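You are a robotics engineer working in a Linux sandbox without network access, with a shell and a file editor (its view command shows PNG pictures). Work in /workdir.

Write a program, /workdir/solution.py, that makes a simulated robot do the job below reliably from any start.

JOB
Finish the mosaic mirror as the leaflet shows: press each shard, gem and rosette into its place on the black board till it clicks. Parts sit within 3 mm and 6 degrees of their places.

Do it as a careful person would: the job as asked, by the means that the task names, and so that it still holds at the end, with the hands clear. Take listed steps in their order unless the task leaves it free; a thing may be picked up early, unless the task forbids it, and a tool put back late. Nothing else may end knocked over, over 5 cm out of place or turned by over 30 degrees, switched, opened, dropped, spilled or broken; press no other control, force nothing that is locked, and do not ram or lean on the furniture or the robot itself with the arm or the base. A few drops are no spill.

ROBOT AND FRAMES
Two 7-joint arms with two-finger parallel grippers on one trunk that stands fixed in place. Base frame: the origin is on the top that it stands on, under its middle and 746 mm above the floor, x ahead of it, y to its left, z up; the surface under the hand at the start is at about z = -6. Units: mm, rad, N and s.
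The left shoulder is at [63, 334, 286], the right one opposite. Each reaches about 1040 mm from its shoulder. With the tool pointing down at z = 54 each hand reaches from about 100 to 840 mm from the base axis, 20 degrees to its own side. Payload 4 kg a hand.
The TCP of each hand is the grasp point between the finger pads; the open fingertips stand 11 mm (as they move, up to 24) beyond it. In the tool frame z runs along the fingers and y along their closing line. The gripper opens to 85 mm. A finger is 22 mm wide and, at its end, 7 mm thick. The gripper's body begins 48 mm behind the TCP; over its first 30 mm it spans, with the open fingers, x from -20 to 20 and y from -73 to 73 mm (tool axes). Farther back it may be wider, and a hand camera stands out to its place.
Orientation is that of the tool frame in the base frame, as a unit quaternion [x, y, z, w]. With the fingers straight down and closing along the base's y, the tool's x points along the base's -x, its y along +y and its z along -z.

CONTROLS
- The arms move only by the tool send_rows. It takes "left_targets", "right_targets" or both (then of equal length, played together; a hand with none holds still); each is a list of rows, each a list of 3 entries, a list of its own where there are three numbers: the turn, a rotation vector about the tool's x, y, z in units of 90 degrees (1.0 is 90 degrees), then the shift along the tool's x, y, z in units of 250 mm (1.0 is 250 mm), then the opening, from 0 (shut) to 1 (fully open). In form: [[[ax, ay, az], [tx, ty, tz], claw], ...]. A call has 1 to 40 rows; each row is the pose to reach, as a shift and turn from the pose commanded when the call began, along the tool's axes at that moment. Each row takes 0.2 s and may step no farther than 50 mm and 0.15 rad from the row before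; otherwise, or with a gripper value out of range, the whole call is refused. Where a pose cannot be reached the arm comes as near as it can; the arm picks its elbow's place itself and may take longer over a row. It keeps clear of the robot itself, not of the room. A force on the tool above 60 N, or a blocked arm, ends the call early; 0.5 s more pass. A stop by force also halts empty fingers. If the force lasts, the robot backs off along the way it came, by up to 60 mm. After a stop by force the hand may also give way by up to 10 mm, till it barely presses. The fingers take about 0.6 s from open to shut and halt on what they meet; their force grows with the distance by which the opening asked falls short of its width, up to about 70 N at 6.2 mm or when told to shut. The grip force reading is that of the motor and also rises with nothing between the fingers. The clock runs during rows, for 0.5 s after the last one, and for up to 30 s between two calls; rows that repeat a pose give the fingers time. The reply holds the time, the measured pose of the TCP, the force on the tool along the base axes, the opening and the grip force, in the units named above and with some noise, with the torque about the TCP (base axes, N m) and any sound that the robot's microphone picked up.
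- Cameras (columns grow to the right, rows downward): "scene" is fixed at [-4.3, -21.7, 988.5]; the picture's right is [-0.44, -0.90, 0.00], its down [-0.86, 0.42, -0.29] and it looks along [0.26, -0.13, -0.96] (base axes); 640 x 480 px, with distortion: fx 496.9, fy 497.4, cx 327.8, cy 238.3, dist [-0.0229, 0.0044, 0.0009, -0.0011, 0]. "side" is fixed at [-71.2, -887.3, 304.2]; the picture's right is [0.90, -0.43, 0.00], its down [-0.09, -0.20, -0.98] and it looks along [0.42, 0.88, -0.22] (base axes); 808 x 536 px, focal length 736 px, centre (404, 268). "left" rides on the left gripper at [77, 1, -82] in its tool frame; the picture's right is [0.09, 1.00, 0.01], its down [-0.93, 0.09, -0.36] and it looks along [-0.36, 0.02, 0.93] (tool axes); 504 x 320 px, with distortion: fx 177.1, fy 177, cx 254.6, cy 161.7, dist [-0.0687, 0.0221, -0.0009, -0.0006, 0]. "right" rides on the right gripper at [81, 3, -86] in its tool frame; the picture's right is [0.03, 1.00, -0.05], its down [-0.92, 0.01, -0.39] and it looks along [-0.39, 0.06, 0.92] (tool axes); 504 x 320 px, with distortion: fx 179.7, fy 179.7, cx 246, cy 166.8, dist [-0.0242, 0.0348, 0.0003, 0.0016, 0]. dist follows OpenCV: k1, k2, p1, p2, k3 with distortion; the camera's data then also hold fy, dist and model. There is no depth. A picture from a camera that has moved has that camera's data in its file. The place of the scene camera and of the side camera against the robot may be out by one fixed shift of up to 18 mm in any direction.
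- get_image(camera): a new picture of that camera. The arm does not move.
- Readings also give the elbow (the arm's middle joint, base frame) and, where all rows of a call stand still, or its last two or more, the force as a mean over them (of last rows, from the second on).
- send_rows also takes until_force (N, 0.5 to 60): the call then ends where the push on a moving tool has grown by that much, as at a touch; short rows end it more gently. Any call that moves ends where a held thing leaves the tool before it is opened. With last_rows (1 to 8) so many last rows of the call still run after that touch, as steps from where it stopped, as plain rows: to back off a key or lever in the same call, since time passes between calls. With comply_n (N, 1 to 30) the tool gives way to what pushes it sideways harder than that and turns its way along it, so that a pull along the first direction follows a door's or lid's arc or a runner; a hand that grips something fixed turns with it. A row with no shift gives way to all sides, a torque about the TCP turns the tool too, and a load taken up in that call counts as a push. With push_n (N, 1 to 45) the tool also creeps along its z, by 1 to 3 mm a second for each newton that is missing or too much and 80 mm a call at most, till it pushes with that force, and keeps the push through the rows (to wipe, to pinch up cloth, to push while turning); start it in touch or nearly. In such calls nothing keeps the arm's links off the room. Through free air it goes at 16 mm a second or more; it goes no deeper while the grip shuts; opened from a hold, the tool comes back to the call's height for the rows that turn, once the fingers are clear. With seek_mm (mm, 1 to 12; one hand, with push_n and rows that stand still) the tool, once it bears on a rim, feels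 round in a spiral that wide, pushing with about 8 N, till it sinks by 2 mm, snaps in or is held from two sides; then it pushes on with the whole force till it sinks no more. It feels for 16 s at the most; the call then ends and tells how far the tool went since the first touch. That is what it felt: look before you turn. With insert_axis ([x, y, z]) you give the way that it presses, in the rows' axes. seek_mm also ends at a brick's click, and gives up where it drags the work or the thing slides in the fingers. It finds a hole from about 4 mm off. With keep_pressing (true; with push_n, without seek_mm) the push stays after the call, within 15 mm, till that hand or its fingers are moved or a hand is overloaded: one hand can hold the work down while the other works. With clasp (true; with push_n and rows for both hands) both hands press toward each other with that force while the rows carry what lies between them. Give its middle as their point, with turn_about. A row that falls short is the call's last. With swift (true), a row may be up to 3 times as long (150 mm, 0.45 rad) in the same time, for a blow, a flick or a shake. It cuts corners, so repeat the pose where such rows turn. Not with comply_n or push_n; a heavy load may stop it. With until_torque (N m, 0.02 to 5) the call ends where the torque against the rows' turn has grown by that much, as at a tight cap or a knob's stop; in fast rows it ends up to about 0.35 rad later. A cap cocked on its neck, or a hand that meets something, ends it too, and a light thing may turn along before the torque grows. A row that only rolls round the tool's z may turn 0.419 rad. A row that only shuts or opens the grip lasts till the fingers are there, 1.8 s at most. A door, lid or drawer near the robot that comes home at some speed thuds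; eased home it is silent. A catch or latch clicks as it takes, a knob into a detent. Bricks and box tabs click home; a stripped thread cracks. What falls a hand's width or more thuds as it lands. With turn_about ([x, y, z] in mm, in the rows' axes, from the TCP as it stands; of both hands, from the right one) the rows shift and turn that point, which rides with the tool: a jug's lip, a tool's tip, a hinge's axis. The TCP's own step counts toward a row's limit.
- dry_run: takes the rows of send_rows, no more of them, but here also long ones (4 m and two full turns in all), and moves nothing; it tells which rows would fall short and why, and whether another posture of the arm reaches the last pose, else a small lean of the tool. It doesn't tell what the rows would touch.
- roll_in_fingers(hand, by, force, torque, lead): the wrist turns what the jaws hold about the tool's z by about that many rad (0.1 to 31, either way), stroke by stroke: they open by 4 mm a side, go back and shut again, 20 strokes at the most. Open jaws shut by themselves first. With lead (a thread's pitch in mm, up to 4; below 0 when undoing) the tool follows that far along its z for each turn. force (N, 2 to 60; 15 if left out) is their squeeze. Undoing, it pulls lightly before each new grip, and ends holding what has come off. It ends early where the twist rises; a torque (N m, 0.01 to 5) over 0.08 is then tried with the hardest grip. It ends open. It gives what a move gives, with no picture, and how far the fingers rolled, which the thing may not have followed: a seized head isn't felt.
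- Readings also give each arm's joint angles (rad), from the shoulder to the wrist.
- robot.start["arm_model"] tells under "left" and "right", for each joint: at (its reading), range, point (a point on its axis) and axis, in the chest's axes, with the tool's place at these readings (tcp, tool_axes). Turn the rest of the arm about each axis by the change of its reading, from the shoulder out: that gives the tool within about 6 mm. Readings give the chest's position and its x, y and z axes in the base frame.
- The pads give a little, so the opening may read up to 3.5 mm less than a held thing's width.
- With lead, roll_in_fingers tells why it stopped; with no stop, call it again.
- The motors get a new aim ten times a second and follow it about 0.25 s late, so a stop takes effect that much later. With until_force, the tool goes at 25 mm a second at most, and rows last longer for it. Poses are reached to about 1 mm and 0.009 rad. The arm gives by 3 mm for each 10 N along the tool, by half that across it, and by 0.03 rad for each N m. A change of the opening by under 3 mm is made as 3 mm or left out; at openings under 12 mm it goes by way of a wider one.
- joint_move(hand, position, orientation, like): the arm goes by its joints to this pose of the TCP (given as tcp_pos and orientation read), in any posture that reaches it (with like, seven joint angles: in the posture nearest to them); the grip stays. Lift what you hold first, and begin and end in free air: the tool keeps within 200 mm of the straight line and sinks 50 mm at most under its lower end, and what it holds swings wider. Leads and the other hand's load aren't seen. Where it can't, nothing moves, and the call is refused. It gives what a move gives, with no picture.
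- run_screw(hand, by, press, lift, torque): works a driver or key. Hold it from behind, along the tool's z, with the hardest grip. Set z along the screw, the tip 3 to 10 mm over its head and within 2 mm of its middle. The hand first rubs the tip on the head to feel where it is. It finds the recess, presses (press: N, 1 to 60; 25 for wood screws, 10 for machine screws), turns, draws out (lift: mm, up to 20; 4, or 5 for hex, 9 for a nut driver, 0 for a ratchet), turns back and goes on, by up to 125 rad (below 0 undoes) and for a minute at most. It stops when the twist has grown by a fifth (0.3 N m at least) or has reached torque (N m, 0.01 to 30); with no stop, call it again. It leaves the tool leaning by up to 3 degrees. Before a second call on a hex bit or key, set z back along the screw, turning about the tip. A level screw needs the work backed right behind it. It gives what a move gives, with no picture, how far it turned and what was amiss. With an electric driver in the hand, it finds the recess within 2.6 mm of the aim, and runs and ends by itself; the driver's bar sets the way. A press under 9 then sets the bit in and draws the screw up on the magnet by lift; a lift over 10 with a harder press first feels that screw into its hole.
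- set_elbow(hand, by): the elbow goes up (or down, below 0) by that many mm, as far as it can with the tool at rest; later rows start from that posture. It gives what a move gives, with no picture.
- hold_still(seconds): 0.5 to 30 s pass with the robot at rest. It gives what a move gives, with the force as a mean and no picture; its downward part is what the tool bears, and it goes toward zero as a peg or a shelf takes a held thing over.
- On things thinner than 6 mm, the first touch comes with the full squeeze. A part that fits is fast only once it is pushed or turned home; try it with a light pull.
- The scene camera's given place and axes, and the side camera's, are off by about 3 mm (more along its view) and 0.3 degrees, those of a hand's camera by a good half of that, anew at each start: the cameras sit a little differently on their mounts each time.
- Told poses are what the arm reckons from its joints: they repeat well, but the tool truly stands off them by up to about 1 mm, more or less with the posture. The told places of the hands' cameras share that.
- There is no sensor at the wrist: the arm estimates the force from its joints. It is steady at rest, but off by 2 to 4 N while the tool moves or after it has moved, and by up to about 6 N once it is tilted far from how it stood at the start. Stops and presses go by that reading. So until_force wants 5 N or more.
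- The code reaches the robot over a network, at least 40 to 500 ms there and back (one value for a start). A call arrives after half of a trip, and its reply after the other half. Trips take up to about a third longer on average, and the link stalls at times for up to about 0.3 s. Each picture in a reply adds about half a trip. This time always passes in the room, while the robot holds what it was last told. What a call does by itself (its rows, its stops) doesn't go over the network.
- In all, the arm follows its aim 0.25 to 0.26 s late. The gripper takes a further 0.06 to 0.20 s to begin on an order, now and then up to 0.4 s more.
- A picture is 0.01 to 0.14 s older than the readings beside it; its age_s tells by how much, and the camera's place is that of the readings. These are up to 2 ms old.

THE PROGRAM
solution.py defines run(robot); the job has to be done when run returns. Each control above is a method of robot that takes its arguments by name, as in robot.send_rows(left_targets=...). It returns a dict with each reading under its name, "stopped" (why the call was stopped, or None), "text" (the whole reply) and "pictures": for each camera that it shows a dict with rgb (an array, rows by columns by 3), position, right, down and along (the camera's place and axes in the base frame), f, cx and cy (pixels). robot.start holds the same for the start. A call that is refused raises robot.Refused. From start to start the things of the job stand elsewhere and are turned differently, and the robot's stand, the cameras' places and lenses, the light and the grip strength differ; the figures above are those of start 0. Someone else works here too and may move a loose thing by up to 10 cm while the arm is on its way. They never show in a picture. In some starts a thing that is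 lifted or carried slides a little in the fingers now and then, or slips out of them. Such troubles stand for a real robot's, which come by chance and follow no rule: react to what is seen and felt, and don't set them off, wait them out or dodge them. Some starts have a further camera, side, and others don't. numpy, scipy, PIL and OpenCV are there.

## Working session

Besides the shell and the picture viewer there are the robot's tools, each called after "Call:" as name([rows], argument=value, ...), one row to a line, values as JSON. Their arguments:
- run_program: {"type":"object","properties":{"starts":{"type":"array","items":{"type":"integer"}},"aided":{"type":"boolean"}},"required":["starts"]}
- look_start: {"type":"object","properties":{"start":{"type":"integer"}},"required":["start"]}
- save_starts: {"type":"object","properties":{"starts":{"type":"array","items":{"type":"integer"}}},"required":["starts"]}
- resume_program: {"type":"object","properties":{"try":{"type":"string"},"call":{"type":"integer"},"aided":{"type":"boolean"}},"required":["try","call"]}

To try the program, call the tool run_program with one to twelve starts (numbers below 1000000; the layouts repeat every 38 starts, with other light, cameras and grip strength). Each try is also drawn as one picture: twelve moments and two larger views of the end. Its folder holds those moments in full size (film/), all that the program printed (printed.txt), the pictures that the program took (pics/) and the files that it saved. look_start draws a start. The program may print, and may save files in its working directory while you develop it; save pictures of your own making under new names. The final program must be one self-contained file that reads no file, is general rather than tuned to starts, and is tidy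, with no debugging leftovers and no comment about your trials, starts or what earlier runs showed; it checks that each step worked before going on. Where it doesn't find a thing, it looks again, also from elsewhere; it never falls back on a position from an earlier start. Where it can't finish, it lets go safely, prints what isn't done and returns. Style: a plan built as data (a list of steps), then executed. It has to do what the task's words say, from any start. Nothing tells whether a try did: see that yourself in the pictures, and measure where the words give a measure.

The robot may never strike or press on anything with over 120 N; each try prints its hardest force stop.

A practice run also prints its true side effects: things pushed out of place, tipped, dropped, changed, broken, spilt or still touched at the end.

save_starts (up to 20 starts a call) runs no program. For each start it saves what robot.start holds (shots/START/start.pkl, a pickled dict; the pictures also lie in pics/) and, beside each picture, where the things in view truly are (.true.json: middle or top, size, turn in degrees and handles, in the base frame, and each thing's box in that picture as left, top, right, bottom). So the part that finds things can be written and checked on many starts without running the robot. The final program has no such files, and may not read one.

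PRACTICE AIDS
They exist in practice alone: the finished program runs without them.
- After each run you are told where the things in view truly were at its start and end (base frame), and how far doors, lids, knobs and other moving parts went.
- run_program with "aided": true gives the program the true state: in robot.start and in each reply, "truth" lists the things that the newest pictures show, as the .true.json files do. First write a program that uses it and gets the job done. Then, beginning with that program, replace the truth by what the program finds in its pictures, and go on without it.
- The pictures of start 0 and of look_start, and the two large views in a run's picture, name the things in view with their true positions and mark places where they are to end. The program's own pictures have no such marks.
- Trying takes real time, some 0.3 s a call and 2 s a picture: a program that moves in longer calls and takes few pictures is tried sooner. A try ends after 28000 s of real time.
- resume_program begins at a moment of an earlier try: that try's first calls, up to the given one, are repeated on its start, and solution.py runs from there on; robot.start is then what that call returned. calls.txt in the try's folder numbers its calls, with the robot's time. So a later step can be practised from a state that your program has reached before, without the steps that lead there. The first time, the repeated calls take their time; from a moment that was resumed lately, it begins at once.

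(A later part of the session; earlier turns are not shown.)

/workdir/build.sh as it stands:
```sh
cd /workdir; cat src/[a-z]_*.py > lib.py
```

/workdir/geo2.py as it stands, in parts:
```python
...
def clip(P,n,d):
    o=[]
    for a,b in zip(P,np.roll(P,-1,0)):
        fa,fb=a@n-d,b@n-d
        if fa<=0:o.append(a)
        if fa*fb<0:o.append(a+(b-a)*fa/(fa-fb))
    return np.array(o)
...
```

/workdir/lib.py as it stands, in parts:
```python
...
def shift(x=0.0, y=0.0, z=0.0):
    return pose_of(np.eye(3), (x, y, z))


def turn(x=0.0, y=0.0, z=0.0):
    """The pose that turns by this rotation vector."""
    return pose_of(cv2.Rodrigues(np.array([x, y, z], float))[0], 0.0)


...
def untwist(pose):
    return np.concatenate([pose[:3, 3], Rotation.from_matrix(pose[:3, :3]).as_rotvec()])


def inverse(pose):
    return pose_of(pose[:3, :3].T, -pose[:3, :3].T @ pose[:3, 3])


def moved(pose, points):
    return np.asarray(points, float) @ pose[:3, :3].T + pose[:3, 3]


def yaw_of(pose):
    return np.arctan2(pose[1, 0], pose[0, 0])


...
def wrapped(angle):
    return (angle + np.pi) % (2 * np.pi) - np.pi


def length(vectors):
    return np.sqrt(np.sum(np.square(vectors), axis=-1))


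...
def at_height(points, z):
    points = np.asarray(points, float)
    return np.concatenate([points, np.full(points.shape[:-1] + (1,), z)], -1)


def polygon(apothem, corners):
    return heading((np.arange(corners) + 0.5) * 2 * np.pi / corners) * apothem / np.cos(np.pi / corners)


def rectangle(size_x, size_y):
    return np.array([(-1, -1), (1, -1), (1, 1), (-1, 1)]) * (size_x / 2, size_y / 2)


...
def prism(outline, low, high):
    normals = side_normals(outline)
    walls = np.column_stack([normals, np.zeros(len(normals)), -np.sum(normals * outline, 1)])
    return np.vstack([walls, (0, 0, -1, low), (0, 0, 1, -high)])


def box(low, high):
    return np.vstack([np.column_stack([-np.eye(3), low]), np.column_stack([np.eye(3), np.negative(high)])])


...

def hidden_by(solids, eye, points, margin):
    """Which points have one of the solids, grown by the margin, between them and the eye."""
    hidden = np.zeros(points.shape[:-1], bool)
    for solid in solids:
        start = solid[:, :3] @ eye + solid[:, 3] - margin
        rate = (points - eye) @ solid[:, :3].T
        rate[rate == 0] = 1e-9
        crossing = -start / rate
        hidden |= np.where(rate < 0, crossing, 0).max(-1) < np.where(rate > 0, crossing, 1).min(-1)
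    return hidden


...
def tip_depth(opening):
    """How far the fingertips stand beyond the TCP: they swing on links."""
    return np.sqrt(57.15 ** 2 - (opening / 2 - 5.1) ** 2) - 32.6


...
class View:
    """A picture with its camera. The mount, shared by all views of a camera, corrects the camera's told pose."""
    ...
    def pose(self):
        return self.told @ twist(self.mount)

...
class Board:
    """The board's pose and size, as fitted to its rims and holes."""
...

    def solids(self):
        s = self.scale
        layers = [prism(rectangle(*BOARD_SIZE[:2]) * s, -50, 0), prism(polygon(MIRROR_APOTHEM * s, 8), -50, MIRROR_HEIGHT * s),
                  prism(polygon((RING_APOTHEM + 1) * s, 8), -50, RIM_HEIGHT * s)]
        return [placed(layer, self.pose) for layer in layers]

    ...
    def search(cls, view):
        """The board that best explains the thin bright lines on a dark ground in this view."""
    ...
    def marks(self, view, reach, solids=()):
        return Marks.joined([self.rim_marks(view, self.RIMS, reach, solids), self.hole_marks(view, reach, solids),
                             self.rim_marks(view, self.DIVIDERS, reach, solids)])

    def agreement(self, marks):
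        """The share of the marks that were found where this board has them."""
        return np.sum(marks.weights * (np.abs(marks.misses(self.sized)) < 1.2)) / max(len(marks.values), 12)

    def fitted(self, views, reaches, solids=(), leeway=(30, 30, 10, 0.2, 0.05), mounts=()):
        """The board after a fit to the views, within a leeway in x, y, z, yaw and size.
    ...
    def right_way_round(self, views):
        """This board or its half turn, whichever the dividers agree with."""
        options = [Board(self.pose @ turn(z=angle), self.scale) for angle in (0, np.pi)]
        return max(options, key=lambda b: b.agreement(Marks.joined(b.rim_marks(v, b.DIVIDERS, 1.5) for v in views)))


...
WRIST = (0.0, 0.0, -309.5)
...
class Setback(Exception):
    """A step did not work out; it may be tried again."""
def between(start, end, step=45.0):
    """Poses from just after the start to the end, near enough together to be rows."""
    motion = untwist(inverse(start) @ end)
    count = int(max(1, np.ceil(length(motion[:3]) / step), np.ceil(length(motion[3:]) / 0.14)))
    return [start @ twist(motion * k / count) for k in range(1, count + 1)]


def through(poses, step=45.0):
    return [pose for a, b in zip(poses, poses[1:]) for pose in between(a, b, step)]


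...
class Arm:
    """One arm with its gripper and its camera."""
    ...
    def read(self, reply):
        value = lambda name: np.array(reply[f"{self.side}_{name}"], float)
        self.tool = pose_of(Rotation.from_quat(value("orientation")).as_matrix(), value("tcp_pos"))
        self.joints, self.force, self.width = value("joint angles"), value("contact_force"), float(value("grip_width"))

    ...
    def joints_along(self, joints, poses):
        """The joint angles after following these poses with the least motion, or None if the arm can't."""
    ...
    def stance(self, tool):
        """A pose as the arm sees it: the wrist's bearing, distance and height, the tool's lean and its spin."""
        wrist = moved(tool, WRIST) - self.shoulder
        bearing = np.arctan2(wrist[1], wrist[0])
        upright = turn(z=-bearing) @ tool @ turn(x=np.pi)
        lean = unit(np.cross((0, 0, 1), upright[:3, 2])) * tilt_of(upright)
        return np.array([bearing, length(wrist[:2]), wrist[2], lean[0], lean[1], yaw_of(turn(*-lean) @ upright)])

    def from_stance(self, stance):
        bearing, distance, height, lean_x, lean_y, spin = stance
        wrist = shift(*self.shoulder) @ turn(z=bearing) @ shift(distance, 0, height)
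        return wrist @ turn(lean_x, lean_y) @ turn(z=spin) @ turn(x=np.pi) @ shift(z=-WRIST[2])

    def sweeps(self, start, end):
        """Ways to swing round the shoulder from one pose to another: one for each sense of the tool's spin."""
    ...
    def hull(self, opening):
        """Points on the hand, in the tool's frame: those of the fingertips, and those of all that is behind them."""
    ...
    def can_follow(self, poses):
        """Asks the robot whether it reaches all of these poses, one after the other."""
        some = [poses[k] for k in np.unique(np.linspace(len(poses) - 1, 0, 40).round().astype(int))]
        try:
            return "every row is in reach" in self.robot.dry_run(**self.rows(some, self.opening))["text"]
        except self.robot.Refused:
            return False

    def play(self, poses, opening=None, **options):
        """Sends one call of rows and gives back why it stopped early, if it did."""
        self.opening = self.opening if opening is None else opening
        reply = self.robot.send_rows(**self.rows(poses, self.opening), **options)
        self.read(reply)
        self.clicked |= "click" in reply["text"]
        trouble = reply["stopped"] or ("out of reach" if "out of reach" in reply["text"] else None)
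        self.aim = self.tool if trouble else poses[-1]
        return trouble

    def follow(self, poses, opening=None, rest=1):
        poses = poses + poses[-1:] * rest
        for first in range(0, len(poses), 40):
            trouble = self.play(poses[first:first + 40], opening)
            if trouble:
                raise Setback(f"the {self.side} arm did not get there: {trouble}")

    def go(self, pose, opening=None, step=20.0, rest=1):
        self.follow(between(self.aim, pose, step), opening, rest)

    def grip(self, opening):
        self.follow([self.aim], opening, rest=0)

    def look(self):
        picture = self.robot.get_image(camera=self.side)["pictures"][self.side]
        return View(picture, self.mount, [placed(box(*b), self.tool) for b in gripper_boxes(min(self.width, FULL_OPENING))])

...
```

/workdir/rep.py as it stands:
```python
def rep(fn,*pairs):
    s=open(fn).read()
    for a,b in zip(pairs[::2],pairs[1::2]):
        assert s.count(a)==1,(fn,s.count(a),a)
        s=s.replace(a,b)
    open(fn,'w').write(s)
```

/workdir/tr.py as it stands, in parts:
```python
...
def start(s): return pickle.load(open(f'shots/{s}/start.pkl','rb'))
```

View /workdir/v/o.png

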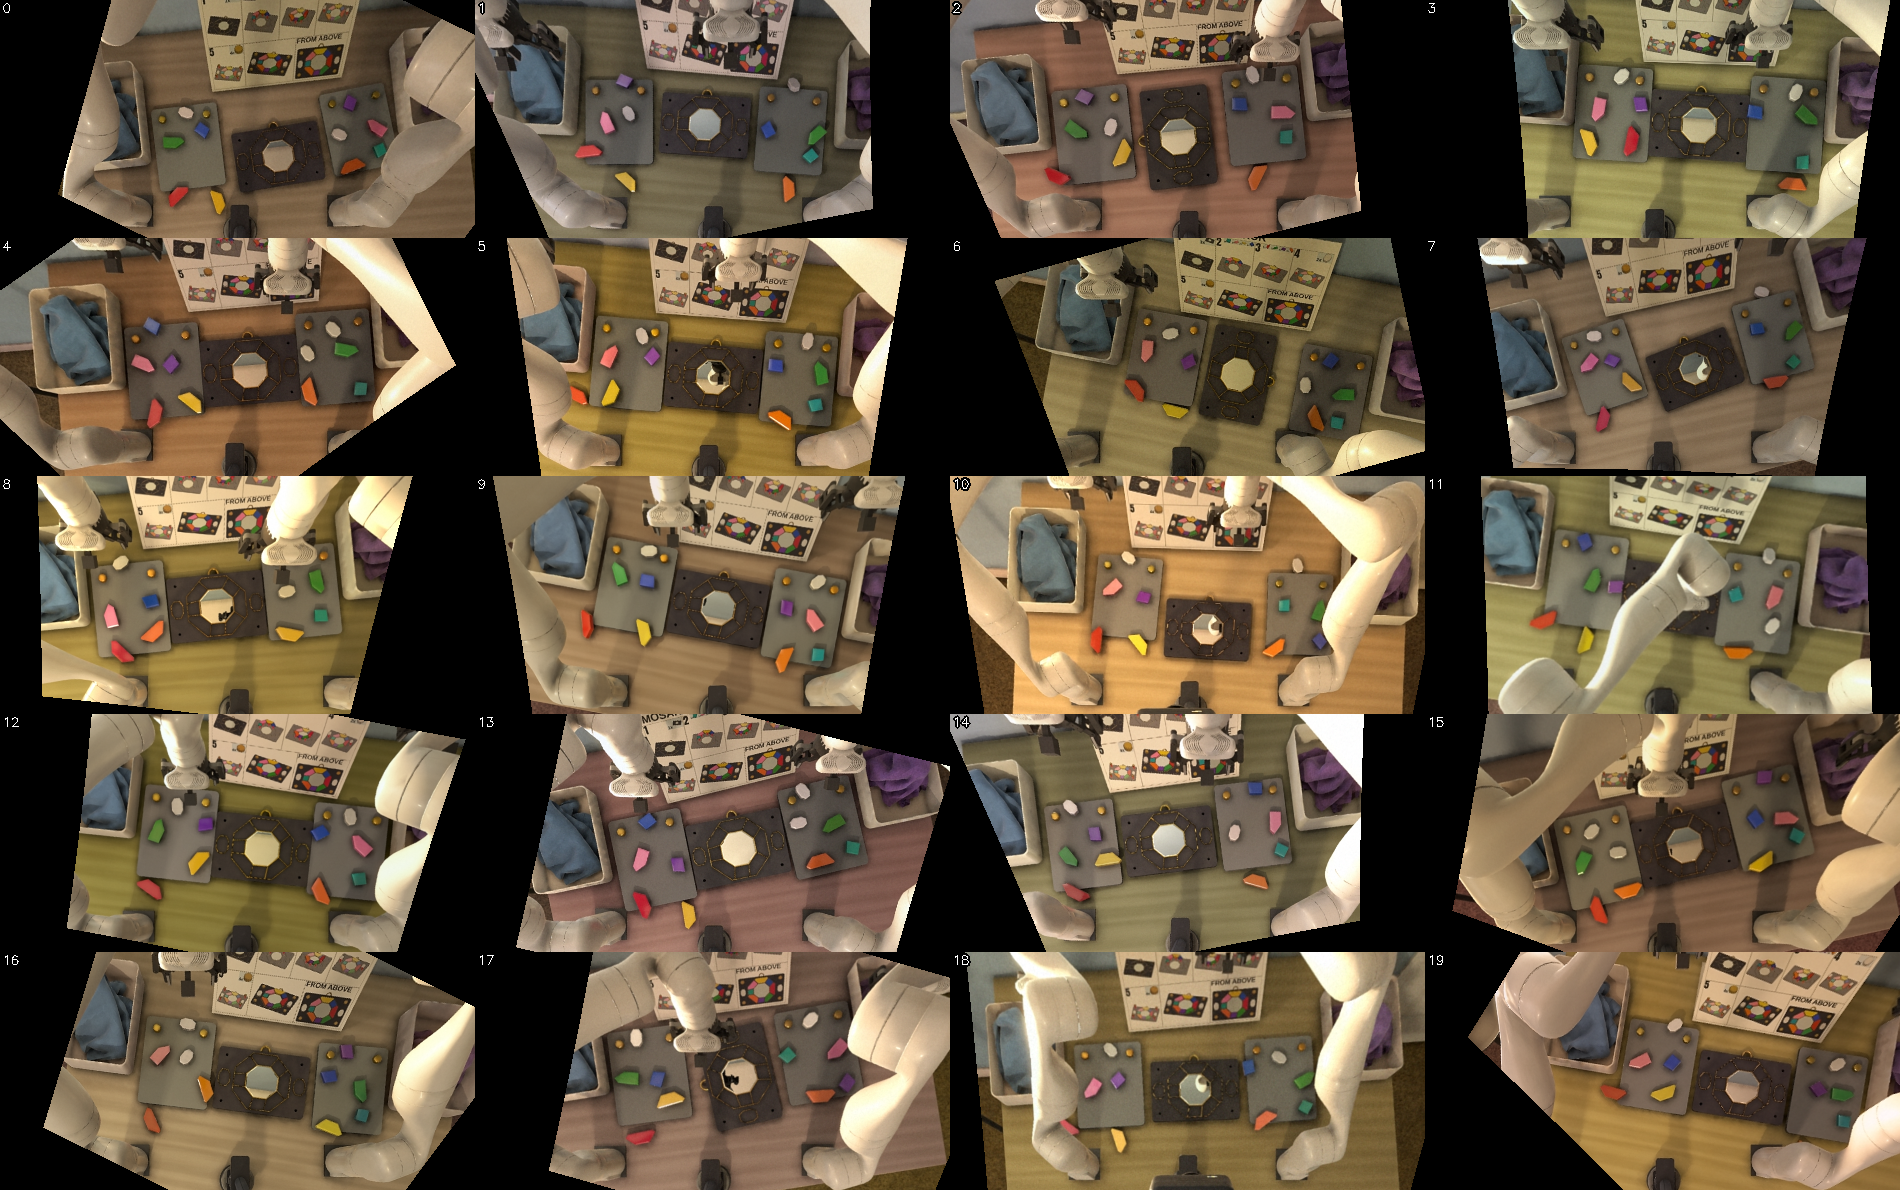

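```bash
cd /workdir && python - <<'EOF'
from rep import rep
rep('src/f_arm.py',
'''        """A pose as the arm sees it: the wrist's bearing, distance and height, the tool's lean and its spin."""''',
'''        """A pose as the arm sees it: the wrist's bearing and distance, and the tool's height, lean and spin."""''',
'length(wrist[:2]), wrist[2], lean[0]','length(wrist[:2]), tool[2, 3], lean[0]',
'''        wrist = shift(*self.shoulder) @ turn(z=bearing) @ shift(distance, 0, height)
        return wrist @ turn(lean_x, lean_y) @ turn(z=spin) @ turn(x=np.pi) @ shift(z=-WRIST[2])
''','''        wrist = shift(*self.shoulder) @ turn(z=bearing) @ shift(distance)
        tool = wrist @ turn(lean_x, lean_y) @ turn(z=spin) @ turn(x=np.pi) @ shift(z=-WRIST[2])
        return shift(z=height - tool[2, 3]) @ tool

    def above(self, point, height, spin):
        """The upright pose at this height over a point, or as near to that as is easy for the arm."""
        away = point[:2] - self.shoulder[:2]
        rise = height - WRIST[2] - self.shoulder[2]
        distance = np.clip(length(away), 270 if height < 150 else 215, np.sqrt(690 ** 2 - rise ** 2))
        return self.from_stance([np.arctan2(away[1], away[0]), distance, height, 0, 0, spin])
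''',
'''    def solids(self):
        """Boxes round''','''    def clearance(self, tools, opening, solids, load=np.zeros((0, 3))):
        """For each of these poses, the least room between the solids and the hand with its load."""
        tips, rest = self.hull(opening)
        points = np.vstack([load, tips, rest])
        spare = np.where(np.arange(len(points)) < len(points) - len(rest), 0.0, 4.0)
        tools = np.reshape(tools, (-1, 4, 4))
        world = (points @ tools[:, :3, :3].transpose(0, 2, 1) + tools[:, None, :3, 3]).astype(np.float32)
        return np.min(gap_to_any(solids, world) - spare, axis=1)

    def routes(self, start, joints, goal, solids, opening, load=np.zeros((0, 3))):
        """Free ways from one pose to another, the lowest first, each with the joint angles at its end."""
        ends = self.clearance([start, goal], opening, solids, load).min()
        low = min(start[2, 3], goal[2, 3])
        for height in low + np.array([0, 15, 35, 70, 130, 220]):
            first, last = (shift(z=max(height - pose[2, 3], 0)) @ pose for pose in (start, goal))
            for sweep in self.sweeps(first, last):
                poses = through([start, first, first, *sweep, last, goal])
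                if (self.clearance(through([first, *sweep], 15), opening, solids, load).min() > 7
                        and self.clearance(poses, opening, solids, load).min() > min(ends, 4) - 1):
                    after = self.joints_along(joints, poses)
                    if after is not None:
                        yield poses, after

    def travel(self, goal, solids, opening=None, load=np.zeros((0, 3))):
        widest = max(self.width, opening or 0)
        for poses, _ in itertools.islice(self.routes(self.aim, self.joints, goal, solids, widest, load), 6):
            if self.can_follow(poses):
                return self.follow(poses, opening)
        raise Setback(f"the {self.side} arm finds no way")

    def solids(self):
        """Boxes round''',
'''        self.clicked |= "click" in reply["text"]
''','''        self.clicked |= any(sound in str(reply.get("heard")) for sound in ("snap", "click"))
''',
'''    def grip(self, opening):''','''    def feel(self, pose, force, opening=None):
        """Moves slowly toward a pose and tells whether it met something on the way."""
        trouble = self.play(between(self.aim, pose, 4.0), opening, until_force=force)
        if trouble == "out of reach":
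            raise Setback(f"the {self.side} arm cannot reach")
        return trouble is not None

    def grip(self, opening):''')
rep('src/a_kit.py','''def hidden_by(''','''def gap_to_any(solids, points, most=25.0):
    """How far each point is from the nearest of the solids, up to some distance."""
    flat = points.reshape(-1, 3).T
    gaps = np.full(flat.shape[1], most)
    low, high = flat.min(1), flat.max(1)
    for solid in solids:
        if np.max(np.minimum(solid[:, :3] * low, solid[:, :3] * high).sum(1) + solid[:, 3]) < most:
            near = np.flatnonzero(solid[-1, :3] @ flat + solid[-1, 3] < most)
            gaps[near] = np.minimum(gaps[near], np.max(solid[:, :3] @ flat[:, near] + solid[:, 3:], axis=0))
    return gaps.reshape(points.shape[:-1])


def hidden_by(''')
EOF
sh build.sh; cat > exp.py <<'EOF'
import pickle,time
np.set_printoptions(precision=2,suppress=True,linewidth=170)
def run(robot):
    st=robot.start; arms=[Arm(robot,'left'),Arm(robot,'right')]; log=[]
    fixed=[prism(polygon(55,8),-50,900),box((0,-40,85),(80,40,135))]
    def park(a,first=False):
        P=a.from_stance([a.outward*.7,262,450,0,0,0])
        a.travel(P,fixed+([box((-999,-999,-99),(999,999,275))] if first else []))
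        if first:
            like=a.joints.copy(); like[[0,2,4]]=-.7,0,0
            j0=a.joints
            r=robot.joint_move(hand=a.side,position=P[:3,3].tolist(),orientation=Rotation.from_matrix(P[:3,:3]).as_quat().tolist(),like=like.tolist()); a.read(r)
            print(j0,a.joints,untwist(inverse(P)@a.tool)[:3])
    for a in arms: park(a,True)
    sv=View(robot.get_image(camera='scene')['pictures']['scene'],np.zeros(6),arms[0].solids()+arms[1].solids()); log.append(('scene',sv))
    b=Board.search(sv).fitted([sv],(3,2,1.5),leeway=(30,30,1,.2,.05)); c=b.pose[:3,3]
    row=wrapped(4*yaw_of(b.pose))/4
    zs=[];AV=[]
    for a in arms:
        V=[]
        for d,h,spin in [((-110,330),220,-.8*a.outward),((40,330),200,1.2*a.outward),((0,0),190,0),((0,40),90,-1.6),((0,0),80,0),((0,-40),90,1.6)]:
            p=moved(shift(*c)@turn(z=row),(d[0],d[1]*a.outward,0))
            a.travel(a.above(p,h,spin),fixed); V.append(a.look()); log.append((a.side,V[-1]))
        V=V[2:]
        b=b.fitted(V[:1],(8,6,4,2)).right_way_round(V[:1]).fitted(V,(6,3,2,1.5),mounts=[(a.mount,[3,3,3,.004,.004,.004])])
        spots=moved(b.sized,at_height(rectangle(2*112,2*58),0)); p=min(spots,key=lambda p:abs(length(p[:2]-a.shoulder[:2])-400))
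        T=a.above(p,p[2]+tip_depth(0)+10,0); a.travel(T,fixed,0)
        hit=a.feel(shift(z=-18)@T,6); z1=a.tool[2,3]-tip_depth(0);f1=a.force[2]
        a.go(shift(z=-3)@a.aim); zs.append(a.tool[2,3]-tip_depth(0)); print(a.side,hit,round(p[2],2),np.array([z1,f1,zs[-1],a.force[2]]),a.mount[:3])
        a.go(shift(z=30)@T); AV+=V
        a.opening=85; park(a)
    b.pose[2,3]=np.mean(zs)
    b=b.fitted(AV,(4,2,1.5),leeway=(9,9,.01,.1,.05),mounts=[(a.mount,[3,3,3,.004,.004,.004]) for a in arms])
    b.fitted([sv],(8,6,4,2,1.5),leeway=[1e-4]*5,mounts=[(sv.mount,[12,12,12,.005,.005,.005])])
    print(b.pose[:3,3],round(b.scale,4),[a.mount[:3] for a in arms],sv.mount[:3],np.array([b.agreement(b.marks(v,1.5)) for _,v in log]))
    for _,v in log: v.rgb=v.rgb.astype(np.uint8)
    pickle.dump(([(t,vars(v)) for t,v in log],vars(b),st.get('truth')),open('log.pkl','wb'))
EOF
cat lib.py exp.py > solution.py
```

```text
(no output)
```

Call:
run_program(starts=[5,6], aided=true)

```text
start 5: the program ran to its end; ended at 103 s after 57 calls; force stops 0; side effects: none; picture: runs/008_start5/film.png
truly, at the start (base frame, mm): black mirror board middle [308.0, -16.0, 0.0], turned -95.0 degrees; blue shard middle [331.0, -213.0, 11.0], turned 128.0 degrees; yellow shard middle [241.0, 307.0, 11.0], turned -24.0 degrees; pink shard middle [356.0, 314.0, 11.0], turned 111.0 degrees; teal shard middle [206.0, -340.0, 11.0], turned 10.0 degrees; orange shard middle [156.0, -229.0, 11.0], turned -79.0 degrees; purple shard middle [361.0, 178.0, 11.0], turned 139.0 degrees; green shard middle [300.0, -356.0, 11.0], turned 144.0 degrees; red shard middle [243.0, 426.0, -1.0], turned 153.0 degrees; white gem middle [425.0, 210.0, 11.0], turned 112.0 degrees; white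 gem middle [410.0, -315.0, 11.0], turned -101.0 degrees; gold rosette middle [452.0, 324.0, 7.0], turned -162.0 degrees; gold rosette middle [403.0, -222.0, 7.0], turned 136.0 degrees; gold rosette middle [438.0, 169.0, 7.0], turned -24.0 degrees; gold rosette middle [389.0, -377.0, 7.0], turned -176.0 degrees; mirror leaflet middle [588.0, -48.0, 123.0], turned -94.0 degrees
truly, at the end (base frame, mm): black mirror board middle [308.0, -16.0, 0.0], turned -95.0 degrees; blue shard middle [331.0, -213.0, 11.0], turned 128.0 degrees; yellow shard middle [241.0, 307.0, 11.0], turned -24.0 degrees; pink shard middle [356.0, 314.0, 11.0], turned 111.0 degrees; teal shard middle [206.0, -340.0, 11.0], turned 10.0 degrees; orange shard middle [156.0, -229.0, 11.0], turned -79.0 degrees; purple shard middle [361.0, 178.0, 11.0], turned 139.0 degrees; green shard middle [300.0, -356.0, 11.0], turned 144.0 degrees; red shard middle [243.0, 426.0, -1.0], turned 153.0 degrees; white gem middle [425.0, 210.0, 11.0], turned 112.0 degrees; white gem middle [410.0, -315.0, 11.0], turned -101.0 degrees; gold rosette middle [452.0, 324.0, 7.0], turned -162.0 degrees; gold rosette middle [403.0, -222.0, 7.0], turned 136.0 degrees; gold rosette middle [438.0, 169.0, 7.0], turned -24.0 degrees; gold rosette middle [389.0, -377.0, 7.0], turned -176.0 degrees; purple t-shirt middle [385.0, -552.0, 30.0], its own corners (two of the hem, then the upper outer ends) [[397.0, -472.0, -3.0], [407.0, -549.0, -4.0], [286.0, -560.0, -4.0], [463.0, -498.0, -2.0]], the middle of its top edge [324.0, -639.0, -3.0], 17% lying open
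[ 0.4  -0.23  0.83  1.52  0.17  1.77 -0.26] [-0.63 -0.12  0.06  1.51  0.01  1.75 -0.01] [-0.48  0.07  0.1 ]
[-0.3  -0.13  0.33  1.51  0.04  1.75 -0.06] [-0.62 -0.12  0.07  1.51  0.01  1.75 -0.01] [-0.34  0.15 -0.5 ]
left True 3.62 [4.78 0.3  4.78 6.9 ] [ 1.2   0.33 -0.14]
right True 5.68 [4.88 1.4  4.88 8.4 ] [ 0.09 -1.1  -0.54]
[296.81 -14.81   4.83] 0.9914 [array([ 1.12,  0.8 , -0.83]), array([ 0.06, -1.46,  0.88])] [ 8.63 -1.68  5.72] [0.98 1.   0.83 0.98 0.98 0.98 0.99 0.99 0.89 0.97 0.99 0.99 0.96]

start 6: the program ran to its end; ended at 102 s after 57 calls; force stops 0; side effects: none; picture: runs/008_start6/film.png
truly, at the start (base frame, mm): black mirror board middle [292.0, -173.0, 2.0], turned 168.0 degrees; blue shard middle [337.0, -454.0, 13.0], turned 5.0 degrees; yellow shard middle [178.0, 40.0, 1.0], turned -104.0 degrees; pink shard middle [375.0, 125.0, 13.0], turned -49.0 degrees; teal shard middle [142.0, -473.0, 13.0], turned -11.0 degrees; orange shard middle [158.0, -412.0, 13.0], turned 66.0 degrees; purple shard middle [335.0, -7.0, 13.0], turned 117.0 degrees; green shard middle [227.0, -501.0, 13.0], turned -137.0 degrees; red shard middle [248.0, 158.0, 13.0], turned 126.0 degrees; white gem middle [423.0, 50.0, 13.0], turned -168.0 degrees; white gem middle [260.0, -375.0, 13.0], turned -89.0 degrees; gold rosette middle [462.0, 124.0, 8.0], turned -129.0 degrees; gold rosette middle [349.0, -403.0, 8.0], turned 120.0 degrees; gold rosette middle [434.0, -23.0, 8.0], turned 161.0 degrees; gold rosette middle [321.0, -549.0, 8.0], turned -74.0 degrees; purple t-shirt middle [302.0, -727.0, 33.0], its own corners (two of the hem, then the upper outer ends) [[322.0, -649.0, -1.0], [326.0, -727.0, -1.0], [203.0, -725.0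, -2.0], [386.0, -681.0, 0.0]], the middle of its top edge [233.0, -808.0, -1.0], 17% lying open
truly, at the end (base frame, mm): black mirror board middle [292.0, -173.0, 2.0], turned 168.0 degrees; blue shard middle [337.0, -454.0, 13.0], turned 5.0 degrees; yellow shard middle [178.0, 40.0, 1.0], turned -104.0 degrees; pink shard middle [375.0, 125.0, 13.0], turned -49.0 degrees; teal shard middle [142.0, -473.0, 13.0], turned -11.0 degrees; orange shard middle [158.0, -412.0, 13.0], turned 66.0 degrees; purple shard middle [335.0, -7.0, 13.0], turned 117.0 degrees; green shard middle [227.0, -501.0, 13.0], turned -137.0 degrees; red shard middle [248.0, 158.0, 13.0], turned 126.0 degrees; white gem middle [423.0, 50.0, 13.0], turned -168.0 degrees; white gem middle [260.0, -375.0, 13.0], turned -89.0 degrees; gold rosette middle [462.0, 124.0, 8.0], turned -129.0 degrees; gold rosette middle [349.0, -403.0, 8.0], turned 120.0 degrees; gold rosette middle [434.0, -23.0, 8.0], turned 161.0 degrees; gold rosette middle [321.0, -549.0, 8.0], turned -74.0 degrees
[-0.29 -0.13  0.34  1.51  0.04  1.75 -0.06] [-0.66 -0.11  0.04  1.5   0.    1.75 -0.  ] [ 0.09  0.18 -0.6 ]
[-1.11 -0.12 -0.34  1.5  -0.04  1.75  0.07] [-0.7  -0.12  0.01  1.51  0.    1.75  0.  ] [-0.31 -0.12 -0.1 ]
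left True 6.37 [6.58 0.5  6.38 7.3 ] [ 1.43  0.78 -0.02]
right True 3.08 [6.58 1.1  6.48 8.3 ] [ 0.52  0.04 -0.15]
[ 293.27 -162.36    6.43] 0.9499 [array([1.43, 1.  , 0.97]), array([ 1.15,  1.49, -1.93])] [-2.64  7.32 15.04] [0.97 0.   0.85 0.98 0.99 0.98 0.94 0.6  0.   0.99 0.98 0.99 0.92]
```

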